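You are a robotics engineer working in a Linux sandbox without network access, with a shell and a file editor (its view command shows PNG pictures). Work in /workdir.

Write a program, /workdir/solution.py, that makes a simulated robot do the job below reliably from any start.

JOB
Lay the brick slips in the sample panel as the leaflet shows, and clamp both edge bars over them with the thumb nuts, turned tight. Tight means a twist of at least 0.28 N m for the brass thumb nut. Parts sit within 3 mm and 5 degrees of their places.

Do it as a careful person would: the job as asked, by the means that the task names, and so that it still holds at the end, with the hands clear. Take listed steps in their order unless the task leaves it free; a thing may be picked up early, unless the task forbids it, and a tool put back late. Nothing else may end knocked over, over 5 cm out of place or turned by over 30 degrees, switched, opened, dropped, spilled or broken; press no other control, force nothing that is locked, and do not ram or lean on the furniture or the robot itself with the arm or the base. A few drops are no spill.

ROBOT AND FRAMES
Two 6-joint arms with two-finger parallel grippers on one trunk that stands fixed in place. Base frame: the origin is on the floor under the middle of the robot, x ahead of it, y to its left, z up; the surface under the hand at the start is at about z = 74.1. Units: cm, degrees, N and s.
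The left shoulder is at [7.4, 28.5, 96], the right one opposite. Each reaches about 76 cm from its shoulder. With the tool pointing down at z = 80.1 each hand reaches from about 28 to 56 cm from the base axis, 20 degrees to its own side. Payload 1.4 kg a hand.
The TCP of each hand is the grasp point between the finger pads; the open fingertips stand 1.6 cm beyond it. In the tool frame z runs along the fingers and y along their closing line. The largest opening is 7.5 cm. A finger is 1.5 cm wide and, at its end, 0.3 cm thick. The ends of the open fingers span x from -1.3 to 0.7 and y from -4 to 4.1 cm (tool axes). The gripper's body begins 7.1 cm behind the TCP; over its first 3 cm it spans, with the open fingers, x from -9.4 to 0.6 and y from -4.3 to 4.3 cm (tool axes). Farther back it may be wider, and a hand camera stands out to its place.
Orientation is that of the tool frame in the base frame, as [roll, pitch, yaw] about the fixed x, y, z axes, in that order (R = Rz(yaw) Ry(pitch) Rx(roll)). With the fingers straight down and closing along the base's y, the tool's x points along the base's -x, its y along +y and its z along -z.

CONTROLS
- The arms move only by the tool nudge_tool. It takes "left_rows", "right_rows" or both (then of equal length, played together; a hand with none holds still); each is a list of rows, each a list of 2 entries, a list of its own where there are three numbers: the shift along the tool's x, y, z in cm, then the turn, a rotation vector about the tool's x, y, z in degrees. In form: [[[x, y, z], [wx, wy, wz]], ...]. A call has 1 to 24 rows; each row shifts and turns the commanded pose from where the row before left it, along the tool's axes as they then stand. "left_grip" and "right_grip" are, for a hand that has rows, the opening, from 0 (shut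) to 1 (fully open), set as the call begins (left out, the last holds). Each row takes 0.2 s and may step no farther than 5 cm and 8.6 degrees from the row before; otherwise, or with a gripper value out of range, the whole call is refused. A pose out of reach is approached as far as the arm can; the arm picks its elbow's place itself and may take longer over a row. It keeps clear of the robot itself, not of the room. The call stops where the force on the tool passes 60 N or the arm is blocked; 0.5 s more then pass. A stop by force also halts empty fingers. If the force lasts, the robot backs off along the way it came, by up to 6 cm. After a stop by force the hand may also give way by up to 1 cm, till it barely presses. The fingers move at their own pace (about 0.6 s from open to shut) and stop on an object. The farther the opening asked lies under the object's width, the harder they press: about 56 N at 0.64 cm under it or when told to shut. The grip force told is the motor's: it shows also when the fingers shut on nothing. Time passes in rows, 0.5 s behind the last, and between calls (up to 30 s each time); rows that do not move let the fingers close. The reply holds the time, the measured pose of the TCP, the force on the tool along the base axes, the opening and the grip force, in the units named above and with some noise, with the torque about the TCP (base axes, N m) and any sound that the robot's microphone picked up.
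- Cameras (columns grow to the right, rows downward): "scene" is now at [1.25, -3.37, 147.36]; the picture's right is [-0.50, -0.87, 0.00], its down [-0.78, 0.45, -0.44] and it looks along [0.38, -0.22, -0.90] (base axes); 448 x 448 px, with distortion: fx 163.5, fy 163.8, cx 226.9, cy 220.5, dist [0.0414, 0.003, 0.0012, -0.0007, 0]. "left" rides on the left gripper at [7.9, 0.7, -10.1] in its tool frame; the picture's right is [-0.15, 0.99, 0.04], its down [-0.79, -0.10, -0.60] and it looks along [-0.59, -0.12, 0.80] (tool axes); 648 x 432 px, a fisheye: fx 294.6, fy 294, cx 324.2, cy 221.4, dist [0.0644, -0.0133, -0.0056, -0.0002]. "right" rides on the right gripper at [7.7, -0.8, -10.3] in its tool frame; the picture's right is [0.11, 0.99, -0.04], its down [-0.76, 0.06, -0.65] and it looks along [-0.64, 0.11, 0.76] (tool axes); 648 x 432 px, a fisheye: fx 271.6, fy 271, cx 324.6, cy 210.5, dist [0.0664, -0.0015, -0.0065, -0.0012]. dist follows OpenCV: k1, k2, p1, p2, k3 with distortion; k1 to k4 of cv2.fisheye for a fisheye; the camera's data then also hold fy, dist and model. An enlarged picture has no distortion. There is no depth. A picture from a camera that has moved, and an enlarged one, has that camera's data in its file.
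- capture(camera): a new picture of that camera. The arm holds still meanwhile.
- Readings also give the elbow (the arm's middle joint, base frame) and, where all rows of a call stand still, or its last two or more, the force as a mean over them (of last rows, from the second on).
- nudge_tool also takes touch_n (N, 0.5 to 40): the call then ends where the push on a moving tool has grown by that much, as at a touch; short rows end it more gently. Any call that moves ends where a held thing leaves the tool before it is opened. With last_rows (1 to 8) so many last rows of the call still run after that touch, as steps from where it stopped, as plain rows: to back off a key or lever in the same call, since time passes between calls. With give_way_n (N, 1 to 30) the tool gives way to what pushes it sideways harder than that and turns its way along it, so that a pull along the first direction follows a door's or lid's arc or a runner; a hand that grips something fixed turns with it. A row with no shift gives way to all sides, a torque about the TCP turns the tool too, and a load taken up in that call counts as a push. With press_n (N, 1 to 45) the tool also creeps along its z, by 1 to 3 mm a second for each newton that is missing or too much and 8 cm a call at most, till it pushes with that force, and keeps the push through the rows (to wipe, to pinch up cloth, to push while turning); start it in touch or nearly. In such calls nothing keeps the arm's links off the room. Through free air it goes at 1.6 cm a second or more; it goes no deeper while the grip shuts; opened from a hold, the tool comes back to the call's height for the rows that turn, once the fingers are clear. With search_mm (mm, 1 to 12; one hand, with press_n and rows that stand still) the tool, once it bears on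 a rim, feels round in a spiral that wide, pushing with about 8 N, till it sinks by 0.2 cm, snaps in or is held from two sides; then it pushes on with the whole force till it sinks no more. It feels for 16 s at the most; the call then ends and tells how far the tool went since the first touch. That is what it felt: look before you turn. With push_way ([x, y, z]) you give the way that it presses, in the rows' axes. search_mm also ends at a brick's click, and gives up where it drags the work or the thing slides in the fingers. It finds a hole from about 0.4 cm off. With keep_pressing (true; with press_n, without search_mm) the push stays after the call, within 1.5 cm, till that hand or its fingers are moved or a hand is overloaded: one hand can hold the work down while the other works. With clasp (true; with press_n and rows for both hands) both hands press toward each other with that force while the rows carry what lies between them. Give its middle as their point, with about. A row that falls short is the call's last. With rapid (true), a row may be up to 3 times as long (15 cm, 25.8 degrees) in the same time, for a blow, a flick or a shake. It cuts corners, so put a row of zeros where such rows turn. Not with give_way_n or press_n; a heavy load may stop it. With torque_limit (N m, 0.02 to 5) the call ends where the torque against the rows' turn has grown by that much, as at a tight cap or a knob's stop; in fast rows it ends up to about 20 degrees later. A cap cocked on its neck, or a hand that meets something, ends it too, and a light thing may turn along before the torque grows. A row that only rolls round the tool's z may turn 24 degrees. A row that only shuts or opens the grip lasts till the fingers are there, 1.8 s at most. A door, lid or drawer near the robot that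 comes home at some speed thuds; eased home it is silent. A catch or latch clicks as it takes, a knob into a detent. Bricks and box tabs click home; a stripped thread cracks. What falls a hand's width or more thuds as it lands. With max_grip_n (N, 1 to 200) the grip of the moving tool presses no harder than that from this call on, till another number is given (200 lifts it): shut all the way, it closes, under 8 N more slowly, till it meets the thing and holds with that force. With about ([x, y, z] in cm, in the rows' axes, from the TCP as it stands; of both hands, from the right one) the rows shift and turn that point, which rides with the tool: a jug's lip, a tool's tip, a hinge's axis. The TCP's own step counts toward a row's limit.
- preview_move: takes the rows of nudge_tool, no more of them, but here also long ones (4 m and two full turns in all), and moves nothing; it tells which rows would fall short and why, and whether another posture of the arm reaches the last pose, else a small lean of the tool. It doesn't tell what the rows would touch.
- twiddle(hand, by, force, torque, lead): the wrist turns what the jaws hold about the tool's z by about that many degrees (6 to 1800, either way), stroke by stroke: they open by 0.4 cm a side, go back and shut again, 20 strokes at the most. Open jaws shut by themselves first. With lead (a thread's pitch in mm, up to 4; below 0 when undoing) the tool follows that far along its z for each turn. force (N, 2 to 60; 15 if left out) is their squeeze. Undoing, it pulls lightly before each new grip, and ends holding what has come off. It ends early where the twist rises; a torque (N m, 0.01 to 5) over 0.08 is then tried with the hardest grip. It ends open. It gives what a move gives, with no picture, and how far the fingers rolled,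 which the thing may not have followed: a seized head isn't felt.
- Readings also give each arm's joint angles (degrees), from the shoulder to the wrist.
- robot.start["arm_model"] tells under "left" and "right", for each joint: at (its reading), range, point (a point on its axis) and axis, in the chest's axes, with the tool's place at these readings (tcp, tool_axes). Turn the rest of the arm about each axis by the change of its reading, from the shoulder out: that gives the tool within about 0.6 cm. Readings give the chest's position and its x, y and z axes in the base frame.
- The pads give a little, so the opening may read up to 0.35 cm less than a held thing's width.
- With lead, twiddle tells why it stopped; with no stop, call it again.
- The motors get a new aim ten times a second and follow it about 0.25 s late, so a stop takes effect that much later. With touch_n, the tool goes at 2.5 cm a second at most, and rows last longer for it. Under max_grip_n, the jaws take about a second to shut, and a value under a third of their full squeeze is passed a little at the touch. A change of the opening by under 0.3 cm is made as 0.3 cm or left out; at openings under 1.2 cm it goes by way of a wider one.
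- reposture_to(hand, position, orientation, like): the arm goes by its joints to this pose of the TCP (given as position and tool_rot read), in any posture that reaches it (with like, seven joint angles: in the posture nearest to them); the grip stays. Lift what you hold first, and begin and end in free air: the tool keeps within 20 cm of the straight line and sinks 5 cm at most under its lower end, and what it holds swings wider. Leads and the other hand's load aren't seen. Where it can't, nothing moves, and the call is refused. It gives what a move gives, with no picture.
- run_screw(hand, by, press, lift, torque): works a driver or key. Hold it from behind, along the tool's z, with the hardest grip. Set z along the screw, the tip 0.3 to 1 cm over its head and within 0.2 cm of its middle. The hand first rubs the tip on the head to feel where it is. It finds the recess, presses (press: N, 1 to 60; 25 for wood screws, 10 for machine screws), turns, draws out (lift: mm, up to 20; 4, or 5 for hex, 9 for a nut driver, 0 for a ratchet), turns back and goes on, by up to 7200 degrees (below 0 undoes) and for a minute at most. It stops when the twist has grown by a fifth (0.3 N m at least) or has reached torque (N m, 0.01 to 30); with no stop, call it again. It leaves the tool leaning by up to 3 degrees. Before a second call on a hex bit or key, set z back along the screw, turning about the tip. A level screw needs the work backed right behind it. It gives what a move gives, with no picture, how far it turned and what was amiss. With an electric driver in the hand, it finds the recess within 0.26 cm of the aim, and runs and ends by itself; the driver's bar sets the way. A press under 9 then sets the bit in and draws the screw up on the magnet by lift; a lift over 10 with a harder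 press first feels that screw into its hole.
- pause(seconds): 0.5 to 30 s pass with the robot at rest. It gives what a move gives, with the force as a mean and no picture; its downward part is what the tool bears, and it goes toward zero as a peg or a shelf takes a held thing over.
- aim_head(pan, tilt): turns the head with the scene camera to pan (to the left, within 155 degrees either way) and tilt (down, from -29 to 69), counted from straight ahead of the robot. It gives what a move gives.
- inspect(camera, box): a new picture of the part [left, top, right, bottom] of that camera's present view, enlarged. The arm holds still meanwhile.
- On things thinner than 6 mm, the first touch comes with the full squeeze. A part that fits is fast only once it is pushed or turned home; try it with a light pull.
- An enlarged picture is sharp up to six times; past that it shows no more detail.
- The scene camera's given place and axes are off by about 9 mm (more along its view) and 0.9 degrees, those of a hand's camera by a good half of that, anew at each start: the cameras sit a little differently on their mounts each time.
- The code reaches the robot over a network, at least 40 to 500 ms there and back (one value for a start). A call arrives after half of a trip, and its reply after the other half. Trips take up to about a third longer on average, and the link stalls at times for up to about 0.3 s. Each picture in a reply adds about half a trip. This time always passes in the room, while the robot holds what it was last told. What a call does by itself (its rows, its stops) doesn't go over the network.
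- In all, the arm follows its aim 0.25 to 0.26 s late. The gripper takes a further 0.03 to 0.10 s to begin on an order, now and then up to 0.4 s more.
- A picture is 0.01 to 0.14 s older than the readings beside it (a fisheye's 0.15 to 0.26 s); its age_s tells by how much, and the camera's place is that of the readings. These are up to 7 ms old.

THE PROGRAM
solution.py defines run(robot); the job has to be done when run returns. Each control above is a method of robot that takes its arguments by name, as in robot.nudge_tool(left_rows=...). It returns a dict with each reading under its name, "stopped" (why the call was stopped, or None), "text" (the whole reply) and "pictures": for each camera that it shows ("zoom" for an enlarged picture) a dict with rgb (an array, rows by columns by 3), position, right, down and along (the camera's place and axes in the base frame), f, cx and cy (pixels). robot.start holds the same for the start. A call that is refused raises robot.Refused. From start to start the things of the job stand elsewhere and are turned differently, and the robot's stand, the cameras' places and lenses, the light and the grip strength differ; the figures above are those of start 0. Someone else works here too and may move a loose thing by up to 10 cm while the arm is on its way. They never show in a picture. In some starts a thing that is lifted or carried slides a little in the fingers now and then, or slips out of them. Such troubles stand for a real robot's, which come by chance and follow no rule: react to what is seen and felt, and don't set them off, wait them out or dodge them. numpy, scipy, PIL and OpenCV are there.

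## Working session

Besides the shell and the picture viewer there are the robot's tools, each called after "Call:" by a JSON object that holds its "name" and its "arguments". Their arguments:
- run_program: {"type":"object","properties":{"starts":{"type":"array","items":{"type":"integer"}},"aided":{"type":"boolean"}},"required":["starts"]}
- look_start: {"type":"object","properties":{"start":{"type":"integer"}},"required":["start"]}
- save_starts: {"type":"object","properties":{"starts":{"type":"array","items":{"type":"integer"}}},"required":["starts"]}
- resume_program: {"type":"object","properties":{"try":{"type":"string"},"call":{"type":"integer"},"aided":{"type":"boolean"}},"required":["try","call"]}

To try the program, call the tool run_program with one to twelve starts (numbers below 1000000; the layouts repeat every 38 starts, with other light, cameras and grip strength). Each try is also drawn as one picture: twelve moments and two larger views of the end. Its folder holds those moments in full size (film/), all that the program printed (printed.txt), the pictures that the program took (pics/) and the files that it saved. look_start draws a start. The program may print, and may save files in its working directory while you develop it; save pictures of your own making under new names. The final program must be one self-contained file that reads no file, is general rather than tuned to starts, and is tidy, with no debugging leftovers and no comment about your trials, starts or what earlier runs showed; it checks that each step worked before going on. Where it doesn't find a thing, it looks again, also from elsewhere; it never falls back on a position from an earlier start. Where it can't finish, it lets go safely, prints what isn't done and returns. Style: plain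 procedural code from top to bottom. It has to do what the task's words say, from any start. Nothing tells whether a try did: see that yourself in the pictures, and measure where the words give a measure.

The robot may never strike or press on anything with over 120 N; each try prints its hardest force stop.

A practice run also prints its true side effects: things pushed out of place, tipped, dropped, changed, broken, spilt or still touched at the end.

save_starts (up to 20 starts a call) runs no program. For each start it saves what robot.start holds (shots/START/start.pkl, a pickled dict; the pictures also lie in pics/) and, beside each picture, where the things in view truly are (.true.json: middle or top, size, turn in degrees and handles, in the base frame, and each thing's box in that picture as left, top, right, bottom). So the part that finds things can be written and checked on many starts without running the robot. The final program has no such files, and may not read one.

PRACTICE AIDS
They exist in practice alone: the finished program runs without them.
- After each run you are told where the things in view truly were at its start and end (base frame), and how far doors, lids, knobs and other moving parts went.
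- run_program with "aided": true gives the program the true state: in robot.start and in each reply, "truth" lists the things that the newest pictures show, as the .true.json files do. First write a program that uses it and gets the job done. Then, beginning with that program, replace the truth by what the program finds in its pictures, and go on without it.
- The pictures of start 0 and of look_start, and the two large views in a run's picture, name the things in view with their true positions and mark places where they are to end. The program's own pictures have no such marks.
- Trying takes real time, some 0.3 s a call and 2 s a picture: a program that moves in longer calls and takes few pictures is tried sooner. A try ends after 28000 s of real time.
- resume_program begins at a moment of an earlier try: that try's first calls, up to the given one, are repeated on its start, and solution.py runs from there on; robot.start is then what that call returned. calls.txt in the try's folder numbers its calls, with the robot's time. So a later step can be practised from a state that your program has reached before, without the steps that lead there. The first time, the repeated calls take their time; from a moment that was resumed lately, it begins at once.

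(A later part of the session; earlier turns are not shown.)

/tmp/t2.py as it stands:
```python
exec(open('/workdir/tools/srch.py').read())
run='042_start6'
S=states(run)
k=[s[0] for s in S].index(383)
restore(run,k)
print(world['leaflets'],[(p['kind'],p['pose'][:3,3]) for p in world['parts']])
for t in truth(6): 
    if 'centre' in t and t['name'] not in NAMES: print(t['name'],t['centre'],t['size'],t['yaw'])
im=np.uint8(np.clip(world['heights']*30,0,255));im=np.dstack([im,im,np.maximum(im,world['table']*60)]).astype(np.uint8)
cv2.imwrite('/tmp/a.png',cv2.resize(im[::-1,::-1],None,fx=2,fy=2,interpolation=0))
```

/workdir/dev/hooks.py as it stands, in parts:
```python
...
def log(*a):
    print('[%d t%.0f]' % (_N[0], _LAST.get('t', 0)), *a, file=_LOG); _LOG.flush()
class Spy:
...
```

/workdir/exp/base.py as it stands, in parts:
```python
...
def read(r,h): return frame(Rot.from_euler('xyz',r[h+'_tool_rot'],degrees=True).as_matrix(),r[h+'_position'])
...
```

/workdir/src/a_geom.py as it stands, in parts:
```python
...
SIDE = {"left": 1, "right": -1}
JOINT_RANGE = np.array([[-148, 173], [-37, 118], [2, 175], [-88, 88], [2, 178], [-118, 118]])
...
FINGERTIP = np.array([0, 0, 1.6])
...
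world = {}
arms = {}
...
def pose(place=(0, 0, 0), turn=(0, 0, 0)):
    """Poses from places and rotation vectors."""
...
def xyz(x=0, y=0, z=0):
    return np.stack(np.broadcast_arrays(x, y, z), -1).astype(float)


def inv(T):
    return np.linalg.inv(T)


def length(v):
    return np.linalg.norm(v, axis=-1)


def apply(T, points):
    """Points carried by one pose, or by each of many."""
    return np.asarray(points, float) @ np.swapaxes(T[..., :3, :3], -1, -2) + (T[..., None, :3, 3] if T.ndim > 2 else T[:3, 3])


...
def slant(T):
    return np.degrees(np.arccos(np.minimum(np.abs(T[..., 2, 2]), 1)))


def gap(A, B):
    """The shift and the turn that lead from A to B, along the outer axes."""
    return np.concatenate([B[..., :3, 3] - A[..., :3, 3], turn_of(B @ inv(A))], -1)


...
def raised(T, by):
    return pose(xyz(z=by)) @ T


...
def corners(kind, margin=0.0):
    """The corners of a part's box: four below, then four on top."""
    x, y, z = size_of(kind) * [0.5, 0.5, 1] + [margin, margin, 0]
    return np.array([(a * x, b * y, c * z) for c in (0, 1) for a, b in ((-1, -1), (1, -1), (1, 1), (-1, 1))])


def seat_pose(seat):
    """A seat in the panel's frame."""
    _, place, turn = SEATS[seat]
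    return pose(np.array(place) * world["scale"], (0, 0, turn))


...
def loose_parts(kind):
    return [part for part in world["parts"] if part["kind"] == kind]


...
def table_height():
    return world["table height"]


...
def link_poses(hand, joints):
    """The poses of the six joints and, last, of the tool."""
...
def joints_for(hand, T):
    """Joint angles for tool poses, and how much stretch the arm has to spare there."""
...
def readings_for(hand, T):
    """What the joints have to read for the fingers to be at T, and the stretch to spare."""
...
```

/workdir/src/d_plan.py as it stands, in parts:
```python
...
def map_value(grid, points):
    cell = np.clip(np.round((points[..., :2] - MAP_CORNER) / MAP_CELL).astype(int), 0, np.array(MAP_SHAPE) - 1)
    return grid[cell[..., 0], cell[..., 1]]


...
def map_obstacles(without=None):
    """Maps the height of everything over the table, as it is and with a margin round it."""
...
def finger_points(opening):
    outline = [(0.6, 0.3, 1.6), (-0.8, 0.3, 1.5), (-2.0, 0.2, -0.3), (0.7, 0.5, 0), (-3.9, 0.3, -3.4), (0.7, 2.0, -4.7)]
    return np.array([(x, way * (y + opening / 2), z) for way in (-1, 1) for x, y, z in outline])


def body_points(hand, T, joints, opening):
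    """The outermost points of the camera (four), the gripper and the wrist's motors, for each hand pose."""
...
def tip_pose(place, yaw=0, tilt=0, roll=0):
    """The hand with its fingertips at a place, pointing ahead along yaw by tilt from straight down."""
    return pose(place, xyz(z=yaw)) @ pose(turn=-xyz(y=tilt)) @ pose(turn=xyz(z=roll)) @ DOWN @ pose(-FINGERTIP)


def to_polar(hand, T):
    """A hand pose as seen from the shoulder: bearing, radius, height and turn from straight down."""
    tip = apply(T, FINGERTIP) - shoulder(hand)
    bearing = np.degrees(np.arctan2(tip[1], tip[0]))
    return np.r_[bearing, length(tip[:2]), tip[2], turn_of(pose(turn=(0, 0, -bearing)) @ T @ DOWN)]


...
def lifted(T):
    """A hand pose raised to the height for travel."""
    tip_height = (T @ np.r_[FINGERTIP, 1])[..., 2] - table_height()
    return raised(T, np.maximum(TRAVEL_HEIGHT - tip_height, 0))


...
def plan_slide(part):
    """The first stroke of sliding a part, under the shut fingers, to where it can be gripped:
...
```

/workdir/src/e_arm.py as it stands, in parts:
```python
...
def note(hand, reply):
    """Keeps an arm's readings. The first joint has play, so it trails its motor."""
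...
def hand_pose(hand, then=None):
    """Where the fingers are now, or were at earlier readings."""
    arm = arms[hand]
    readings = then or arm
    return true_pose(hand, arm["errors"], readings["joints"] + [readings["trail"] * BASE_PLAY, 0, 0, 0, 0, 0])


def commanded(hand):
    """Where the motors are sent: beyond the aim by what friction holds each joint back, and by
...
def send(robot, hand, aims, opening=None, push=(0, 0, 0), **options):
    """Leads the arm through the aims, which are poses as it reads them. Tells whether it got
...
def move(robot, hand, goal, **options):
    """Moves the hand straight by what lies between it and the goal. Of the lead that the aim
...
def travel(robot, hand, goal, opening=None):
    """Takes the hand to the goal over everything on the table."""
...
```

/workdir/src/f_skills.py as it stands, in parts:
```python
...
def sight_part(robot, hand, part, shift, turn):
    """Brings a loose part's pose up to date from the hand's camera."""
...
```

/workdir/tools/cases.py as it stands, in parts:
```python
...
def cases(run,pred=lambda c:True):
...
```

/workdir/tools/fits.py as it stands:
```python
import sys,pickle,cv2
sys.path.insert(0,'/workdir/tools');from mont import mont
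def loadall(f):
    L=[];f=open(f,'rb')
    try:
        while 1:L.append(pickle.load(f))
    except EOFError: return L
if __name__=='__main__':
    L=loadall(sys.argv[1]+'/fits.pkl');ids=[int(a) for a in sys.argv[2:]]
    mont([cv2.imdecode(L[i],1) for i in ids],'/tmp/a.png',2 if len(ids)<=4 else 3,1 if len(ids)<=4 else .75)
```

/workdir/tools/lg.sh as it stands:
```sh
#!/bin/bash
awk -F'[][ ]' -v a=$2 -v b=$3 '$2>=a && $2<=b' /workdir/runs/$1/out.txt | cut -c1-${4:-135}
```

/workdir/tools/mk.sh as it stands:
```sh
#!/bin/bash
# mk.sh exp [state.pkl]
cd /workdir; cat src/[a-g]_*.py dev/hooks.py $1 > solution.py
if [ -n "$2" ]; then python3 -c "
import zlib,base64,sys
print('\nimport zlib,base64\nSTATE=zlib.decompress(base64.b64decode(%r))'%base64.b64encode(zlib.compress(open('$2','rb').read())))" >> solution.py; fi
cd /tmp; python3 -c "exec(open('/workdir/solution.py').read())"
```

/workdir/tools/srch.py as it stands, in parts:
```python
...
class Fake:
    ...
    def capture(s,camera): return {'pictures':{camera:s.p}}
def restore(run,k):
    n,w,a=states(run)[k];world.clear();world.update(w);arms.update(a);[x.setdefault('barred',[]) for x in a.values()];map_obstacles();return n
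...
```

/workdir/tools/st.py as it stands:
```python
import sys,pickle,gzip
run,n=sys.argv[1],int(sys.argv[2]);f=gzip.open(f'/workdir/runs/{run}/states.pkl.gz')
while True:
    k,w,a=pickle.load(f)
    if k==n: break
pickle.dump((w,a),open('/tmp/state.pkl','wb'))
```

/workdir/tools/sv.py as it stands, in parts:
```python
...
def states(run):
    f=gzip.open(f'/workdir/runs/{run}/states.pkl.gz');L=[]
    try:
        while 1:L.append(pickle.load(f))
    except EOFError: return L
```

View /tmp/b.png

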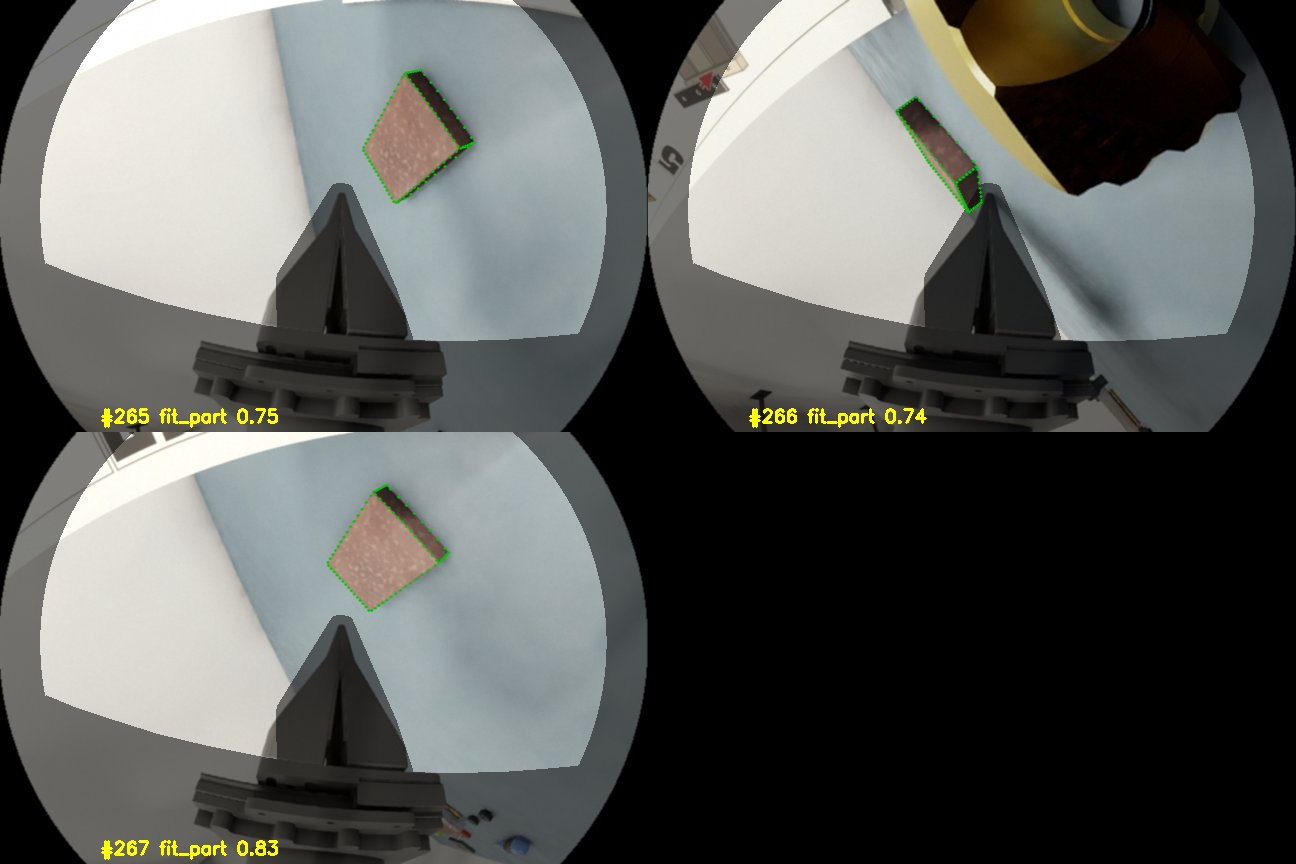

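```bash
cd /workdir && python3 -c "
import cv2
im=cv2.imread('runs/042_start6/film/07_744s.png');print(im.shape)
h,w=im.shape[:2]
cv2.imwrite('/tmp/a.png',cv2.resize(im[int(h*.2):int(h*.65),int(w*.35):int(w*.85)],None,fx=4,fy=4,interpolation=cv2.INTER_CUBIC))"; ls runs/042_start6/pics | sed -n '1,3p'; cat >> /tmp/t2.py <<'E'
part=loose_parts('half slip')[0]
cost,hand,press,shift=plan_slide(part);print(cost,hand,shift)
T=part['pose']@press;print(T,slant(T))
for s in (0,.5,1):
    TT=(pose(s*shift)@T)[None];j=readings_for(hand,TT)[0]
    b=body_points(hand,TT,j,0)[0];print(j,np.c_[b[:4,:2],b[:4,2]-table_height()],(b[:,2]-table_height()).min())
TT=(pose(.5*shift)@T);arms[hand]['aim']=link_poses(hand,readings_for(hand,TT)[0])[-1];arms[hand]['drag']=np.zeros(6)
arms[hand]['push']=14*(.6*shift/length(shift)-xyz(z=1));C=commanded(hand);print(gap(arms[hand]['aim']@pose(FINGERTIP),C@pose(FINGERTIP)),gap(arms[hand]['aim']@arms[hand]['mount'],C@arms[hand]['mount']))
E
python3 /tmp/t2.py | tail -22;python3 -c "
import cv2
im=cv2.imread('runs/042_start6/film/07_744s.png');print(im.shape)
h,w=im.shape[:2]
cv2.imwrite('/tmp/a.png',cv2.resize(im[int(h*.2):int(h*.65),int(w*.35):int(w*.85)],None,fx=4,fy=4,interpolation=cv2.INTER_CUBIC))"
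```

```text
(400, 640, 3)
000_left.json
000_left.png
000_right.json
       [ 64.4 , -17.2 ,  75.37],
       [ 83.17, -18.67,  75.37],
       [ 73.78, -17.94, 101.15]])] [('half slip', array([75.65, -8.98, 75.37])), ('edge bar', array([29.78,  9.74, 75.37])), ('edge bar', array([ 23.  , -18.04,  75.37])), ('thumb nut', array([ 60.17, -21.26,  75.37])), ('thumb nut', array([ 58.41, -16.46,  75.37]))]
sample panel [37.1, -26.7, 76.8] [42.3, 19.4, 4.1] -95.0
15.100959831427367 right [-11.74   2.49   0.  ]
[[-0.14 -0.51  0.85 72.69]
 [-0.97  0.26  0.   -8.64]
 [-0.22 -0.82 -0.53 77.62]
 [ 0.    0.    0.    1.  ]] 58.00000000000001
[[ 27.28  86.    32.88   5.7  114.7  -59.32]] [[ 64.35 -18.15   6.87]
 [ 63.12 -17.53   4.9 ]
 [ 62.53 -19.6    7.55]
 [ 61.31 -18.98   5.58]] 2.467498311046441
[[ 31.3   70.57  65.29 -10.18 117.94 -56.72]] [[ 58.48 -16.91   6.87]
 [ 57.25 -16.29   4.9 ]
 [ 56.67 -18.36   7.55]
 [ 55.44 -17.73   5.58]] 2.467498311046441
[[ 36.02  62.14  83.31 -18.25 121.68 -53.48]] [[ 52.61 -15.66   6.87]
 [ 51.39 -15.04   4.9 ]
 [ 50.8  -17.11   7.55]
 [ 49.57 -16.49   5.58]] 2.467498311046441
[-11.76  -2.48 -14.91  -8.74  28.25   3.64] [-7.36 -1.85 -9.22 -8.74 28.25  3.64]
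(400, 640, 3)
```

View /tmp/a.png

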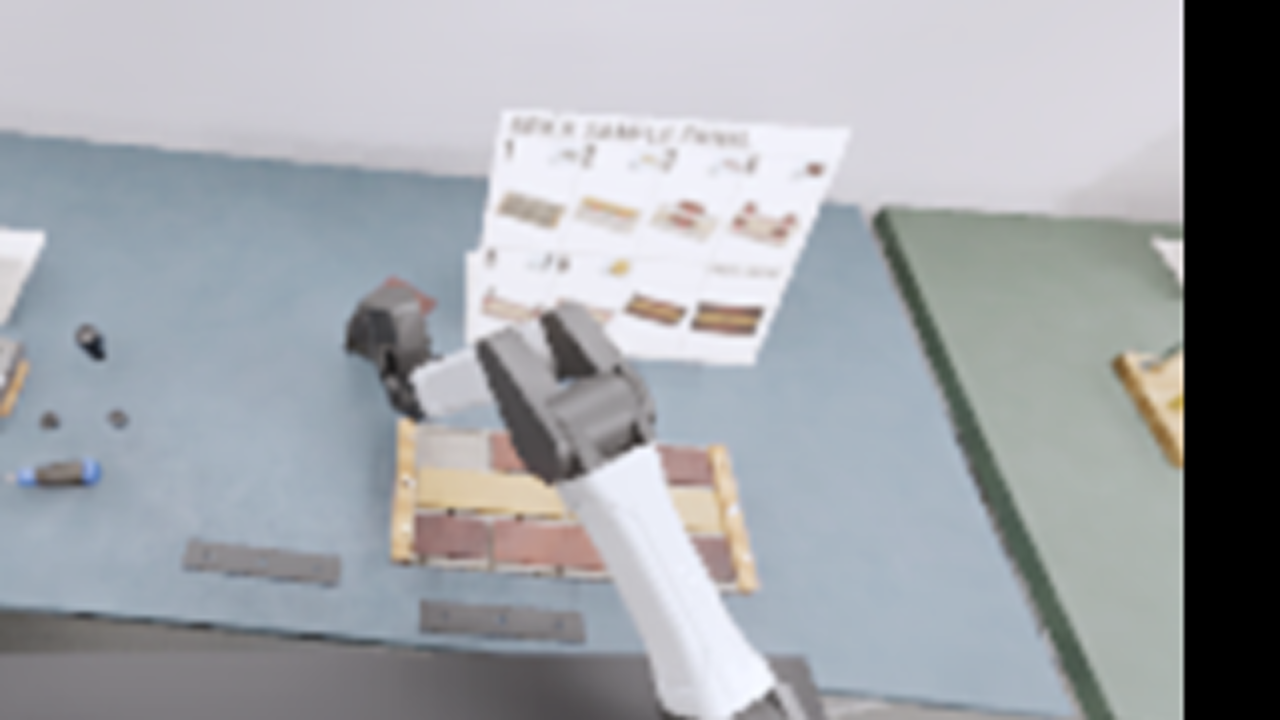

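```bash
cd /workdir && cat > /tmp/t3.py <<'E'
exec(open('/workdir/tools/srch.py').read())
from fits import loadall
run='042_start6'
S=states(run)
restore(run,[s[0] for s in S].index(383));hand='right'
L=loadall(f'/workdir/runs/{run}/cases.pkl')
for i in (265,266):
    C=L[i]['meta']['camera'];T=C@inv(arms[hand]['mount']);j=readings_for(hand,T[None])[0]
    print(C[:3,3]-[0,0,table_height()],apply(T,FINGERTIP)-[0,0,table_height()],slant(T),j)
    print(body_points(hand,T[None],j,0)[0][:4]-[0,0,table_height()])
    print([ (P[0,:3,3]-[0,0,table_height()]).round(1).tolist() for P in link_poses(hand,j)])
print(apply(world['panel'],corners('panel'))[:4], apply(world['panel'],[seat_pose(10)[:3,3],seat_pose(11)[:3,3]]))
E
python3 /tmp/t3.py
```

```text
[ 63.29 -17.08  11.91] [74.08 -8.72  6.93] 58.46019560842865 [[ 27.16  77.81  37.32   8.9  114.62 -59.84]]
[[ 64.37 -18.26  12.34]
 [ 63.16 -17.65  10.36]
 [ 62.56 -19.71  13.01]
 [ 61.34 -19.1   11.03]]
[[6.0, -30.0, 20.6], [7.8, -29.1, 20.6], [30.7, -17.3, 26.2], [52.7, -6.0, 21.2], [58.2, -3.2, 17.1], [58.2, -3.2, 17.1], [71.8, -7.9, 7.7]]
[ 56.72 -16.4    2.48] [67.49 -6.83  0.61] 61.105718692303924 [[ 28.86  66.37  77.58 -24.51 107.1  -44.4 ]]
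[[ 57.81 -17.65   2.52]
 [ 56.61 -16.43   0.83]
 [ 56.   -19.25   2.65]
 [ 54.8  -18.03   0.97]]
[[6.0, -30.0, 20.6], [7.8, -29.0, 20.6], [28.9, -17.4, 31.2], [45.8, -8.1, 14.9], [51.5, -4.9, 11.3], [51.5, -4.9, 11.3], [65.3, -6.3, 1.2]]
[[ 29.92  -5.49  75.37]
 [ 26.7  -47.71  75.37]
 [ 46.12 -49.19  75.37]
 [ 49.35  -6.97  75.37]] [[ 39.54  -7.54  78.74]
 [ 36.51 -47.14  78.74]]
```

```bash
cd /workdir && python3 tools/st.py 042_start6 383 && cat > exp/s2.py <<'E'

def resume(robot):
    w,a=pickle.loads(STATE);world.clear();world.update(w);arms.update(a)
    for h in SIDE: note(h,robot.start);arms[h].setdefault('barred',[])
    map_obstacles()
def run(robot):
    resume(robot);robot=Spy(robot)
    part=loose_parts('half slip')[0]
    cost,hand,press,shift=plan_slide(part);arm=arms[hand]
    travel(robot, hand, raised(part["pose"] @ press, 5), 0)
    sight_part(robot, hand, part, 0.8, 3)
    touch=part['pose']@press;force=14
    def rep(w):
        r=_LAST['rep'];log('RES',w,(apply(hand_pose(hand),FINGERTIP)-[0,0,table_height()]),arm['joints'].round(1),(joints_for(hand,commanded(hand))[0]-arm['joints']).round(1),r[hand+'_force'],r[hand+'_wrist_torque'])
    move(robot, hand, raised(touch, 1.2))
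    move(robot, hand, raised(touch, -0.2), touch_n=25);rep('touch')
    send(robot, hand, [arm["aim"]] * 8, push=xyz(z=-force));rep('press')
    aims = [pose(share * shift) @ arm["aim"] for share in np.linspace(0, 1, int(5 + length(shift) / 0.7))]
    for i in range(0,len(aims),2):
        ok=send(robot, hand, aims[i:i+2], push=force * (0.6 * shift / length(shift) - xyz(z=1)));rep(i)
        if not ok: log(_LAST['rep']['text']);break
    robot.capture(camera=hand);robot.inspect(camera='scene',box=[200,100,380,280])
    send(robot, hand, [arm["aim"]] * 8);rep('off')
    move(robot, hand, raised(hand_pose(hand), 5.5));rep('up')
E
tools/mk.sh exp/s2.py /tmp/state.pkl
```

```text
(no output)
```

Call:
{"name": "resume_program", "arguments": {"try": "042_start6", "call": 383, "aided": true}}

```text
start 6: the program ran to its end; ended at 755 s after 19 calls; force stops 1, the hardest at 60 N; side effects: bench blue is still touched; picture: runs/043_start6/film.png
truly, at the start (base frame, cm): sample panel middle [37.1, -26.7, 76.8], turned -95.0 degrees; yellow brick slip middle [45.7, 20.8, 75.5], turned -20.0 degrees; yellow brick slip middle [26.5, -54.9, 75.5], turned 10.0 degrees; red brick slip middle [28.8, -66.2, 75.5], turned 171.0 degrees; red brick slip middle [21.7, -39.3, 75.5], turned -96.0 degrees; brown half slip middle [75.1, -8.8, 75.5], turned -128.0 degrees; brown half slip middle [43.4, 9.0, 75.5], turned -80.0 degrees; brown half slip middle [64.9, -66.7, 75.5], turned -138.0 degrees; brown half slip middle [45.8, -68.7, 75.5], turned 3.0 degrees; edge bar middle [22.2, -17.3, 75.3], turned -4.0 degrees; edge bar middle [29.2, 10.4, 75.3], turned -7.0 degrees; brass thumb nut middle [57.7, -16.1, 75.5], turned 34.0 degrees; brass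 thumb nut middle [59.4, -20.9, 75.5], turned 169.0 degrees
truly, at the end (base frame, cm): sample panel middle [37.1, -26.7, 76.8], turned -95.0 degrees; yellow brick slip middle [38.0, -17.3, 76.6], turned -95.0 degrees; yellow brick slip middle [36.2, -36.1, 76.6], turned -95.0 degrees; red brick slip middle [43.4, -27.3, 76.6], turned -95.0 degrees; red brick slip middle [30.8, -26.1, 76.6], turned 85.0 degrees; brown half slip middle [73.0, -8.3, 75.5], turned -130.0 degrees; brown half slip middle [32.0, -12.0, 76.6], turned -95.0 degrees; brown half slip middle [29.6, -40.5, 76.6], turned -95.0 degrees; brown half slip middle [42.0, -41.4, 76.6], turned -95.0 degrees; edge bar middle [22.2, -17.3, 75.3], turned -4.0 degrees; edge bar middle [29.2, 10.4, 75.3], turned -7.0 degrees; brass thumb nut middle [58.3, -15.8, 75.5], turned 33.0 degrees; brass thumb nut middle [59.4, -20.9, 75.5], turned 169.0 degrees; leaflet middle [70.7, -37.9, 87.7], turned -95.0 degrees; fence nut middle [49.3, 30.7, 75.5], turned -110.0 degrees; handle knob middle [60.4, 35.6, 77.2], turned -67.0 degrees
```

```bash
cd /workdir && grep -A3 RES runs/043_start6/out.txt | cut -c1-220; ls runs/043_start6/pics | tail -4
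```

```text
[5 t736] RES touch [74.39 -8.86  1.53] [ 27.   87.   31.1   5.7 115.2 -59.3] [-0.1  2.  -1.9  1.7  0.3  0.7] [-6.7, -2.1, 3.4] [-0.01, 0.1, 0.06]
[6 t738] RES press [74.11 -8.85  0.66] [ 27.1  88.6  28.5   8.4 114.7 -59. ] [-0.3  7.3  4.8 12.5 -4.4  3.3] [-5.2, -1.5, 16.3] [0.02, -0.18, 0.09]
[7 t740] RES 0 [73.82 -8.42  0.76] [ 27.7  86.2  34.1   4.2 114.8 -58.8] [ 1.3  5.5  5.8 15.6 -5.6  3.9] [8.5, 1.1, 11.0] [-0.09, -0.23, -0.01]
[8 t741] RES 2 [72.25 -8.    0.64] [ 28.6  81.2  43.6   1.3 115.  -58.4] [ 1.7  6.8  5.5 17.  -5.   4.5] [7.7, 0.0, 12.8] [-0.05, -0.25, 0.11]
[9 t742] RES 4 [70.99 -7.79  0.52] [ 29.5  78.   50.6  -2.1 115.7 -58.2] [ 1.7  6.8  5.  17.1 -5.2  4.7] [9.5, 0.6, 11.4] [-0.1, -0.2, 0.05]
[10 t743] RES 6 [68.99 -7.26 -0.69] [ 30.5  75.5  56.6  -2.8 115.  -56.3] [ 1.4  6.6  4.5 14.9 -4.   3.4] [0.1, -4.7, 14.9] [1.19, -0.03, 1.24]
[11 t744] RES 8 [68.76 -6.93 -0.71] [ 30.2  73.9  60.8  -7.5 113.5 -54.5] [ 2.6  5.8  5.1 17.1 -2.   2.1] [9.4, -3.6, 11.2] [1.26, 0.1, 1.04]
[12 t746] RES 10 [68.57 -6.95 -0.75] [ 29.9  72.6  65.3 -13.2 112.4 -52.9] [ 3.6  5.   4.9 20.5 -0.4  1.1] [18.2, -1.8, 6.5] [1.13, 0.05, 0.76]
[13 t747] RES 12 [68.53 -6.86 -0.68] [ 29.7  71.8  68.4 -18.  111.4 -51.6] [ 4.7  3.7  5.7 23.3  1.1  0.3] [29.2, 0.7, -0.7] [1.04, 0.11, 0.38]
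[14 t748] RES 14 [68.45 -6.78 -0.62] [ 29.5  71.3  70.9 -21.8 110.6 -50.4] [ 5.7  2.5  6.9 25.2  2.5 -0.3] [40.8, 3.6, -5.9] [0.97, 0.12, 0.1]
[15 t750] STOP nudge_tool stopped in row 2 (right hand): the force on the tool passed its limit at 60 N (the readings are from after the stop); the commanded pose is now the measured one
[15 t750] RES 16 [69.23 -7.17  0.09] [ 28.6  71.2  71.9 -26.  109.7 -49.1] [ 0.2 -0.7  0.1 -0.2  0.2  0.3] [3.4, 0.4, 1.8] [-0.01, 1.58, -0.4]
[15 t750] t: 749.5
left_position: [2.03, 55.12, 96.6]
left_tool_rot: [179.1, -2.3, -79.9]
--
[18 t753] RES off [69.26 -7.28  0.18] [ 28.5  71.   71.9 -25.8 109.8 -49.2] [ 0.3 -0.6  0.  -0.3  0.2  0.4] [5.4, 0.7, 0.0] [0.24, 1.22, 0.08]
[19 t755]   move [-0.05  0.06  5.02 -4.99 -2.59 -0.17] lead [-0.13  0.18  4.95] [37.0, 11.0, -26.7]
[19 t755] RES up [69.27 -7.27  0.61] [ 27.4  69.   72.6 -23.4 106.  -44.7] [ 1.4 -6.9  2.   3.3  3.9 -4.1] [37.0, 11.0, -26.7] [0.21, -0.33, -1.24]
449_right.json
449_right.png
450_zoom.json
450_zoom.png
```

```bash
cd /workdir && tools/lg.sh 042_start32 388 446 200| cut -c1-200; (timeout 550 python3 tools/simplan.py $(seq 0 18) > /tmp/sp1.txt &  timeout 550 python3 tools/simplan.py $(seq 19 37) > /tmp/sp2.txt; wait); cat /tmp/sp1.txt /tmp/sp2.txt
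```

```text
[389 t668] SURVEY [0, 1, 2, 3, 4, 5, 6, 7] [ 35.44 -18.23  73.38] [('t', [61.0, -46.0]), ('t', [49.0, -22.4]), ('e', [19.8, -30.2]), ('e', [20.2, -4.8])] 
[389 t668] ADVANCE edge bar
[391 t680]   travel right 2 [ 20.65 -31.78  80.8 ] [ 12.  14. 135.  59.  87. -82.]
[392 t680]    fit#272 fit_part 0.65 [-0.18  0.03 -0.1  -0.24 -0.02  0.09]
[393 t682]   move [-0.13  0.07  0.07  0.03  0.22  0.14] lead [-0.08  0.05  0.07] [0.3, -1.1, 2.0]
[394 t683]   move [-0.01  0.1  -0.25  0.15 -0.36  0.14] lead [-0.07  0.16 -0.19] [-1.4, 0.2, 6.5]
[398 t693]   move [-0.47  0.    0.77 -0.28  1.05  0.14] lead [-0.1   0.35  0.38] [2.0, 0.0, -3.0]
[398 t693]   DRAWN [ -0.41 -12.27   0.  ]
[399 t693]    fit#273 fit_part 0.62 [ 0.18  0.06  0.04 -0.02  0.16  0.54]
[399 t693] SLID right edge bar 10 [ -0. -12.   0.] [ 19.37 -42.52]
[399 t693] ADVANCE edge bar
[400 t698]   travel right 1 [ 19.95 -43.44  80.9 ] [-31.  11. 134.  49.  90. -52.]
[401 t698]    fit#274 fit_part 0.40 [ 0.05 -0.09 -0.29  0.12 -0.   -0.32]
[401 t698]    fit#275 fit_part 0.40 [ 0.05 -0.11 -0.33  0.2   0.15 -0.4 ]
[401 t698]    fit#276 fit_part 0.40 [ 0.05 -0.11 -0.35  0.35  0.35 -0.49]
[401 t698]    fit#277 fit_part 0.40 [ 0.08 -0.04 -0.18  0.05 -0.04 -0.17]
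[401 t698] TROUBLE in slide the edge bar is not where it was
[401 t698] TROUBLE in seat_one the edge bar is not where it was
[402 t700]   move [ 0.35 -0.26  0.27 -0.4  -0.69  0.26] lead [ 0.33 -0.25  0.27] [-0.3, -0.7, -2.4]
[403 t701]   move [ 0.08  0.19 -0.06  0.14  0.13 -0.06] lead [ 0.28 -0.21  0.26] [-6.4, 1.4, -1.0]
[404 t707]   travel right 1 [  1.49 -55.61  97.6 ] [-101.    3.  100.   77.   94.   -4.]
[408 t707] SURVEY [0, 1, 2, 3, 4, 5, 6, 7] [ 35.44 -18.23  73.38] [('t', [61.0, -46.0]), ('t', [49.0, -22.4]), ('e', [19.3, -42.3]), ('e', [20.2, -4.8])] 
[408 t707] ADVANCE edge bar
[409 t716]   travel right 1 [ 21.23 -51.28  81.01] [-45.  10. 130.  38.  93. -49.]
[410 t716]    fit#278 fit_part 0.38 [-0.33 -0.04 -0.16  0.    0.04  0.03]
[410 t716]    fit#279 fit_part 0.38 [-0.33 -0.03 -0.15  0.01  0.01  0.08]
[410 t716]    fit#280 fit_part 0.39 [-0.32  0.14  0.27  1.06 -1.83  0.86]
[410 t716]    fit#281 fit_part 0.38 [-0.33 -0.02 -0.13  0.01 -0.    0.1 ]
[410 t716] TROUBLE in slide the edge bar is not where it was
[410 t716] TROUBLE in seat_one the edge bar is not where it was
[411 t718]   move [ 0.3  -0.42  0.38 -0.87 -0.83 -0.17] lead [ 0.3  -0.39  0.38] [-0.9, 0.6, -1.6]
[412 t719]   move [ 0.33  0.09 -0.24  0.35  0.09  0.29] lead [ 0.53 -0.36  0.16] [-3.0, 1.3, 0.5]
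[413 t724]   travel right 1 [  1.49 -55.61  97.6 ] [-100.    3.   99.   77.   94.   -4.]
[417 t724] SURVEY [0, 1, 2, 3, 4, 5, 6, 7] [ 35.44 -18.23  73.38] [('t', [61.0, -46.0]), ('t', [49.1, -22.4]), ('e', [19.3, -42.3]), ('e', [20.2, -4.8])] 
[417 t724] ADVANCE edge bar
[418 t733]   travel right 1 [ 21.23 -51.29  81.01] [-46.  11. 128.  39.  93. -37.]
[419 t733]    fit#282 fit_part 0.34 [-0.32 -0.12 -0.18 -0.04 -0.05  0.12]
[419 t733]    fit#283 fit_part 0.35 [-0.33 -0.12 -0.2  -0.12 -0.11  0.14]
[419 t733]    fit#284 fit_part 0.35 [-0.33 -0.13 -0.21 -0.26 -0.21  0.17]
[419 t733]    fit#285 fit_part 0.34 [-0.31 -0.1  -0.14  0.01 -0.01  0.15]
[419 t733] TROUBLE in slide the edge bar is not where it was
[419 t733] TROUBLE in seat_one the edge bar is not where it was
[420 t735]   move [ 0.19 -0.21  0.4  -0.74 -0.67 -0.07] lead [ 0.22 -0.17  0.41] [0.1, 0.1, -3.3]
[421 t736]   move [ 0.21  0.26 -0.19  0.15  0.04 -0.01] lead [0.3  0.01 0.25] [-5.5, 3.5, -0.7]
[422 t741]   travel right 1 [  1.49 -55.61  97.6 ] [-100.    3.  100.   78.   94.   -3.]
[426 t741] SURVEY [0, 1, 2, 3, 4, 5, 6, 7] [ 35.44 -18.23  73.38] [('t', [61.0, -46.0]), ('t', [49.0, -22.4]), ('e', [19.3, -42.3]), ('e', [20.2, -4.8])] 
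[426 t741] ADVANCE edge bar
[427 t750]   travel right 1 [ 21.53 -51.56  80.96] [-44.  24. 116.  54.  94. -50.]
[428 t750]    fit#286 fit_part 0.41 [-0.12 -0.02 -0.24 -0.03  0.24  0.02]
[428 t750]    fit#287 fit_part 0.41 [-0.12 -0.03 -0.25  0.05  0.51 -0.08]
[428 t750]    fit#288 fit_part 0.41 [-0.13 -0.02 -0.23  0.36  0.78 -0.18]
[428 t750]    fit#289 fit_part 0.41 [-0.12  0.01 -0.16  0.    0.05  0.13]
[428 t750] TROUBLE in slide the edge bar is not where it was
[428 t750] TROUBLE in seat_one the edge bar is not where it was
[429 t752]   move [ 0.31 -0.36  0.31 -0.62 -0.76 -0.05] lead [ 0.31 -0.33  0.31] [-0.4, 0.3, -3.6]
[430 t754]   move [ 0.01  0.19 -0.12  0.26  0.07  0.  ] lead [ 0.23 -0.22  0.23] [-5.3, 2.7, 0.0]
[431 t759]   travel right 1 [  1.49 -55.61  97.6 ] [-100.    4.   99.   77.   94.   -4.]
[435 t759] SURVEY [0, 1, 2, 3, 4, 5, 6, 7] [ 35.44 -18.23  73.38] [('t', [61.0, -46.0]), ('t', [49.0, -22.4]), ('e', [19.3, -42.3]), ('e', [20.2, -4.8])] 
[435 t759] ADVANCE edge bar
[436 t769]   travel right 1 [ 21.64 -51.29  80.96] [-36.  19. 124.  48. 102. -68.]
[437 t769]    fit#290 fit_part 0.62 [-0.03 -0.05 -0.23  0.12 -0.42  0.36]
[438 t771]   move [ 0.14 -0.03  0.11  0.03 -0.14 -0.04] lead [ 0.19 -0.07  0.12] [0.8, -1.6, 1.6]
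[439 t772]   move [ 0.07  0.05 -0.6   0.17 -0.16 -0.06] lead [ 0.26 -0.03 -0.48] [-1.0, 0.5, 6.3]
[443 t781]   move [ 0.47 -0.87  0.89 -2.09 -0.33  0.08] lead [ 0.66 -0.18  0.34] [0.9, 0.2, -2.1]
[443 t781]   DRAWN [ 1.63 -8.69  0.  ]
[444 t781]    fit#291 fit_part 0.59 [ 0.01 -0.22  0.01  0.13 -0.28 -0.05]
[444 t781]    fit#292 fit_part 0.59 [ 0.01 -0.23 -0.01  0.27 -0.4  -0.03]
[444 t781]    fit#293 fit_part 0.59 [ 0.01 -0.23 -0.02  0.49 -0.46 -0.02]
[444 t781]    fit#294 fit_part 0.59 [-0.   -0.22  0.04  0.04 -0.11 -0.09]
[444 t781] SLID right edge bar 9 [ 1.66 -7.83  0.  ] [ 21.22 -50.94]
[444 t781] ADVANCE edge bar
[445 t786]   travel right 1 [ 21.17 -50.45  80.99] [-55.  12. 129.  39.  93.  24.]
[446 t786]    fit#295 fit_part 0.70 [-0.31  0.05  0.23  0.02  0.6  -0.42]
0  Y:R-1,R2, R:R0,s7,R0, H:R1,L2,d8/2@30,R-2,d12/5@43,R5, E:R-2,R7, T:R-2,R5, 4s
1  Y:R-2,L-1, R:R2,R3, H:L-2,L1,d11/3@30,R-2,d11/6@43,R1, E:R-3,L-1, T:s7,R-3,s10,L-3, 6s
2  Y:R-1,L1, R:R0,s8,R1, H:R6,L8,d12/6@43,L3,d11/7@43,R2, E:R-3,L4, T:R-2,s6,L-2, 9s
3  Y:R-1,L-1, R:R0,R2, H:L-2,R-0,R7,R11, E:R-1,d12/8@15,d11/4@15,R5, T:R-3,L-3, 9s
4  Y:R-1,R2, R:R0,R1, H:L-1,R1,R2,R7, E:R3,d12/8@15,d8/5@15,L10, T:R-2,R6, 5s
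5  Y:R-1,R2, R:R-0,L2, H:L-2,R-2,R0,d12/7@43,L6, E:d3/5@15,L-1,d12/7@30,d8/4@0,R-3, T:R-3,s6,L-3, 6s
6  Y:R-1,L2, R:R0,d11/6@15,R2, H:L-1,R2,d12/6@43,d8/2@30,R-2,d12/9@43,R9, E:R-2,R11, T:R0,s8,L-1, 9s
7  Y:R-1,L0, R:R0,s7,R1, H:L-2,L4,d12/4@30,R-0,d11/7@30,d8/3@30,R-2, E:R-3,R5, T:R-3,s7,L-3, 10s
8  Y:R-1,R2, R:R1,R6, H:L-1,L1,R6,d12/6@43,R4, E:R-3,L-2, T:s6,L-3,s7,R-3, 9s
9  Y:R-1,L1, R:R0,R1, H:L-2,R-2,R1,L2, E:d11/7@15,R0,d12/10@30,d12/7@30,d8/3@15,L-3, T:R-3,s5,L-3, 9s
10  Y:R-1,L1, R:R0,L4, H:R-2,L1,L8,d11/3@30,R-2, E:R-1,R13, T:R-3,s7,L-2, 9s
11  Y:R-1,L-1, R:R0,R4, H:L-2,R4,d12/5@43,R2,d12/8@43,d11/4@30,L2, E:R-3,L-3, T:s6,L-3,s7,R-3, 10s
12  Y:R-1,R2, R:R0,s14,R7, H:L-2,R3,R7,L8, E:R-3,R4, T:s7,R-3,s15,L1, 9s
13  Y:R-1,ROOMs15,d12/7@15,d11/3@15,R2, R:L5,s10,R3, H:L-2,L-2,R-2,R0, E:R-3,d12/10@15,d12/7@15,d5/2@15,L-3, T:L-3,s4,R-3, 10s
14  Y:L-1,R-1, R:R-0,L3, H:R-2,L-2,L-2,R-0, E:R-2,L-1, T:L-3,R-2, 5s
15  Y:R-1,L0, R:R-0,R0, H:L-1,L0,R3,d12/8@43,d12/4@30,R0, E:R-3,L-2, T:R2,s6,L-3, 8s
16  Y:L-1,s9,R2, R:R0,R2, H:L-2,R-2,L-2,d8/2@15,R-2, E:d12/7@15,d12/4@15,R1,d12/10@30,d8/6@30,d8/2@15,L-3, T:R-3,s5,L-3, 10s
17  Y:R-1,d3/9@30,d5/8@15,L3, R:R-0,L3, H:L-2,L-1,R0,R4, E:R-0,d12/9@15,s17,L-3, T:s6,L-3,s6,R-3, 9s
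18  Y:R-2,L-1, R:R0,L2, H:L-2,R-1,L0,R6, E:L-1,R-0, T:R-3,s6,L-3, 8s
19  Y:R-1,L2, R:R0,R2, H:L-1,R3,L4,d8/3@30,R-1, E:R-3,R4, T:s5,R-3,s7,L-3, 8s
20  Y:R-1,L-1, R:R2,d2/1@15,R1, H:R0,L2,R7,d11/3@30,L-1, E:d12/4@15,R-0,d3/6@15,L2, T:R-2,R4, 11s
21  Y:R-1,L-1, R:L0,R1, H:R-2,R-1,L3,d8/3@30,L-1, E:L-3,R-3, T:R-3,s6,L-3, 3s
22  Y:R-1,L0, R:R0,R6, H:L-2,R-2,L2,R6, E:R-3,L-3, T:s5,L-3,s8,R-3, 8s
23  Y:R-1,R2, R:L2,R2, H:R-2,L1,L3,d11/3@30,R-1, E:d5/6@15,L-1,d12/9@15,d8/5@15,R-2, T:R-3,R4, 8s
24  Y:R-1,R2, R:R-0,s7,R0, H:R-1,L6,R8,d12/5@43,R6, E:R-2,R9, T:R-3,s12,R3, 10s
25  Y:R-1,L1, R:R0,R1, H:L-2,R-1,L7,d12/4@30,R-1, E:R-3,R5, T:R-1,s8,L-3, 8s
26  Y:L-1,L8, R:R0,R2, H:L-1,R-1,L5,R5, E:R-3,L-3, T:s7,R-3,s17,L-3, 4s
27  Y:R-1,L-0, R:R0,R1, H:L-2,L-0,R2,R2, E:d12/5@15,R5,d12/7@15,L-1, T:R-3,L-1, 8s
28  Y:R-1,d8/2@15,L0, R:R0,R3, H:L-2,R1,R6,d11/4@30,R4, E:R-2,d12/8@15,d12/5@15,d11/3@15,R4, T:R-2,s6,L-3, 11s
29  Y:R-1,L-0, R:R0,R8, H:L-1,R6,d8/3@30,L2,d12/5@43,d5/2@15,R-2, E:R-3,L-2, T:s7,R-3,s8,L-3, 11s
30  Y:L-1,d2/8@15,R3, R:R0,R0, H:L-2,R-2,R3,d12/5@43,d5/2@15,R4, E:L1,d8/3@15,s5,R-2, T:R-3,R6, 5s
31  Y:R-1,L-1, R:R0,s10,R4, H:L-2,R-2,L-0,d12/4@30,R-2, E:L-3,R-3, T:R-2,s7,L-3, 4s
32  Y:R-1,R3, R:R0,L4, H:R-2,R-2,L-1,L3, E:d12/8@30,R6,d12/11@30,d11/7@30,d8/2@15,L-3, T:s5,R-3,s10,L-3, 11s
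33  Y:R-1,L1, R:R-0,L2, H:R-2,L4,d3/2@15,R-1,d12/12@43,d8/6@30,d11/3@30,s14,R7, E:R-3,L4, T:s6,R-3,s14,L-1, 11s
34  Y:R-1,L-1, R:R-0,L1, H:L-2,R-2,L0,R1, E:d12/6@15,L-1,d12/18@30,d12/10@15,d8/7@15,R-1, T:L-3,s4,R-3, 10s
35  Y:R-1,L0, R:R0,L3, H:L-2,R1,d8/2@30,L4,d12/5@43,R1, E:R-3,R5, T:s6,R-3,s7,L-3, 7s
36  Y:R-1,L2, R:R0,R1, H:L-2,R4,L5,R7, E:R-3,R5, T:L-1,s7,R-3, 6s
37  Y:R-1,L-1, R:R0,R2, H:L-1,R0,R2,d11/4@30,L-0, E:R6,d12/6@30,R6, T:R-3,R4, 8s
```

```bash
cd /workdir && grep -l "RES" runs/03[7-9]*/out.txt runs/040*/out.txt | while read f; do echo $f; grep RES $f | cut -c1-230; done; cat >> /tmp/t2.py <<'E'
print('----')
def why(hand,T,opening,sink=.5):
    joints, spare = readings_for(hand, T)
    leeway = np.minimum(joints - JOINT_RANGE[:, 0], JOINT_RANGE[:, 1] - joints).min(-1)
    fingers, body = apply(T, finger_points(opening)), body_points(hand, T, joints, opening)
    finger_room = (fingers[..., 2] - map_value(world["heights"], fingers)).min(-1) - table_height()
    body_room = (body[..., 2] - map_value(world["heights with margin"], body)).min(-1) - table_height()
    return np.c_[spare,leeway,finger_room,body_room]
spot=apply(T,FINGERTIP)
for hand in SIDE:
  b=to_polar(hand,T)[0];print(hand,arms[hand]['errors'][9:12])
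  for tilt in (43,47,50,58):
    r=np.array([-90,-60,-30,0,30,60,90]);P=tip_pose(spot,b,tilt,r)
    print(tilt,why(hand,P,0)[:,0],why(hand,lifted(P),0)[:,0],why(hand,P,0)[:,3],why(hand,pose(shift)@P,0)[:,3])
E
python3 /tmp/t2.py | sed -n '/----/,$p'; python3 tools/fits.py runs/042_start32 273 274 278 290
```

```text
runs/040_start6/out.txt
[0 t0] RES skip 0 0
[9 t754] RES 50 60 7 [0.39 0.66 0.64] finger [-1.3   0.91] part [ 0.34 -0.11  0.23] [-2.2, 2.4, 11.4] [2.1, -2.9, 6.6] [ 0.23 -0.1   0.13] 0.0
[18 t770] RES 50 60 14 [0.38 0.66 0.64] finger [-1.66  0.99] part [-2.07  1.05 -0.13] [0.1, 0.4, 14.1] [3.9, -3.6, 15.4] [ 0.1   0.07 -0.22] -0.53
[18 t770] RES skip 0 0
[27 t784] RES 50 90 7 [0.   0.77 0.64] finger [-1.63  0.97] part [ 0.12  0.09 -0.06] [-3.0, 1.4, 9.4] [2.4, -1.5, 5.8] [ 0.06  0.1  -0.04] -0.19
[27 t784] RES skip 45 0
[27 t784] RES skip 0 0
[36 t800] RES 50 30 7 [0.66 0.38 0.65] finger [-1.54  0.78] part [ 0.07 -0.09  0.01] [0.7, 0.0, 8.0] [0.9, -2.4, 9.3] [ 0.25 -0.31  0.27] 0.11
[36 t800] RES skip 62 -75
[36 t800] RES skip 0 0
[45 t814] RES 42 60 7 [0.33 0.58 0.74] finger [-1.36  1.  ] part [-1.45  0.81 -1.87] [-2.1, 1.8, 9.6] [3.7, -2.9, 7.1] [ 0.22 -0.08  0.13] 0.02
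[54 t828] RES 30 90 7 [-0.    0.5   0.87] finger [-1.44  0.9 ] part [-1.41  0.81  0.05] [-0.3, 1.6, 10.3] [2.4, -3.4, 6.4] [ 0.06  0.17 -0.07] -0.17
[63 t845] RES 0 0 7 [-0. -0.  1.] finger [ 2.72 -2.04] part [ 3.28 -2.53  0.23] [4.3, -3.1, 10.0] [-7.5, 4.4, 7.9] [ 0.1  -0.08 -0.07] -0.05
[73 t864] RES 50 -105 7 [-0.2  -0.74  0.64] finger [-1.22  1.22] part [ 0.05 -0.34 -0.31] [-2.4, 0.9, 10.6] [3.5, -1.5, 6.5] [ 0.18 -0.13  0.11] -0.0
[82 t880] RES 62 -90 14 [ 0.   -0.88  0.47] finger [-1.29  1.05] part [-1.47  1.36  0.22] [-3.1, 2.2, 15.6] [3.8, -3.2, 13.8] [-0.07 -0.1  -0.43] -0.7
----
left [-0.2  -0.59  0.13]
43 [ -7.52  -9.03 -10.13 -10.53 -10.15  -9.08  -7.58] [ -7.83  -9.5  -10.71 -11.15 -10.73  -9.55  -7.88] [4.49 4.52 4.61 3.79 3.71 4.52 4.49] [2.55 4.52 4.61 3.79 3.71 2.87 4.49]
47 [-6.32 -7.69 -8.69 -9.06 -8.72 -7.74 -6.38] [-6.48 -8.04 -9.16 -9.58 -9.19 -8.08 -6.54] [4.04 4.07 3.73 2.77 2.69 4.07 4.04] [1.89 4.07 3.73 2.77 2.69 1.96 4.04]
50 [-5.5  -6.76 -7.67 -8.02 -7.71 -6.81 -5.56] [-5.54 -7.   -8.05 -8.44 -8.08 -7.04 -5.6 ] [3.69 3.73 3.01 2.   1.92 3.7  3.69] [1.4  3.73 3.01 2.   1.92 1.27 3.69]
58 [-3.68 -4.6  -5.28 -5.53 -5.31 -4.66 -3.75] [-3.36 -4.51 -5.35 -5.67 -5.38 -4.57 -3.42] [ 2.47  2.71  0.97 -0.31 -0.23  1.84  2.47] [ 0.04  2.71  0.97 -0.31 -0.23 -0.6   2.47]
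right [ 0.79 -1.24  0.28]
43 [ 0.06 -1.43 -2.51 -2.92 -2.56 -1.52 -0.04] [-0.32 -1.99 -3.2  -3.65 -3.24 -2.07 -0.42] [-17.87 -17.71 -13.38   1.78   2.27  -6.27 -11.39] [3.09 4.52 0.93 0.75 2.15 4.52 4.49]
47 [ 1.3  -0.05 -1.04 -1.42 -1.1  -0.16  1.18] [ 1.08 -0.47 -1.6  -2.02 -1.65 -0.56  0.97] [-18.32 -17.99 -13.61   0.77   1.37  -5.87 -10.84] [ 2.64  4.07 -0.07 -0.26  1.19  4.07  4.04]
50 [ 2.14  0.9  -0.   -0.35 -0.07  0.79  2.01] [ 2.06  0.6  -0.45 -0.86 -0.51  0.51  1.94] [-18.16 -18.2  -13.84   0.01   0.6   -5.32 -10.11] [ 2.29  3.68 -0.82 -1.02  0.47  3.73  3.69]
58 [3.98 3.09 2.43 2.16 2.36 2.96 3.82] [4.33 3.18 2.33 2.   2.26 3.06 4.18] [-18.66 -18.71 -14.35  -2.27  -1.23  -5.72  -8.01] [ 1.33  1.9  -2.91 -3.04 -1.56  2.71  2.47]
```

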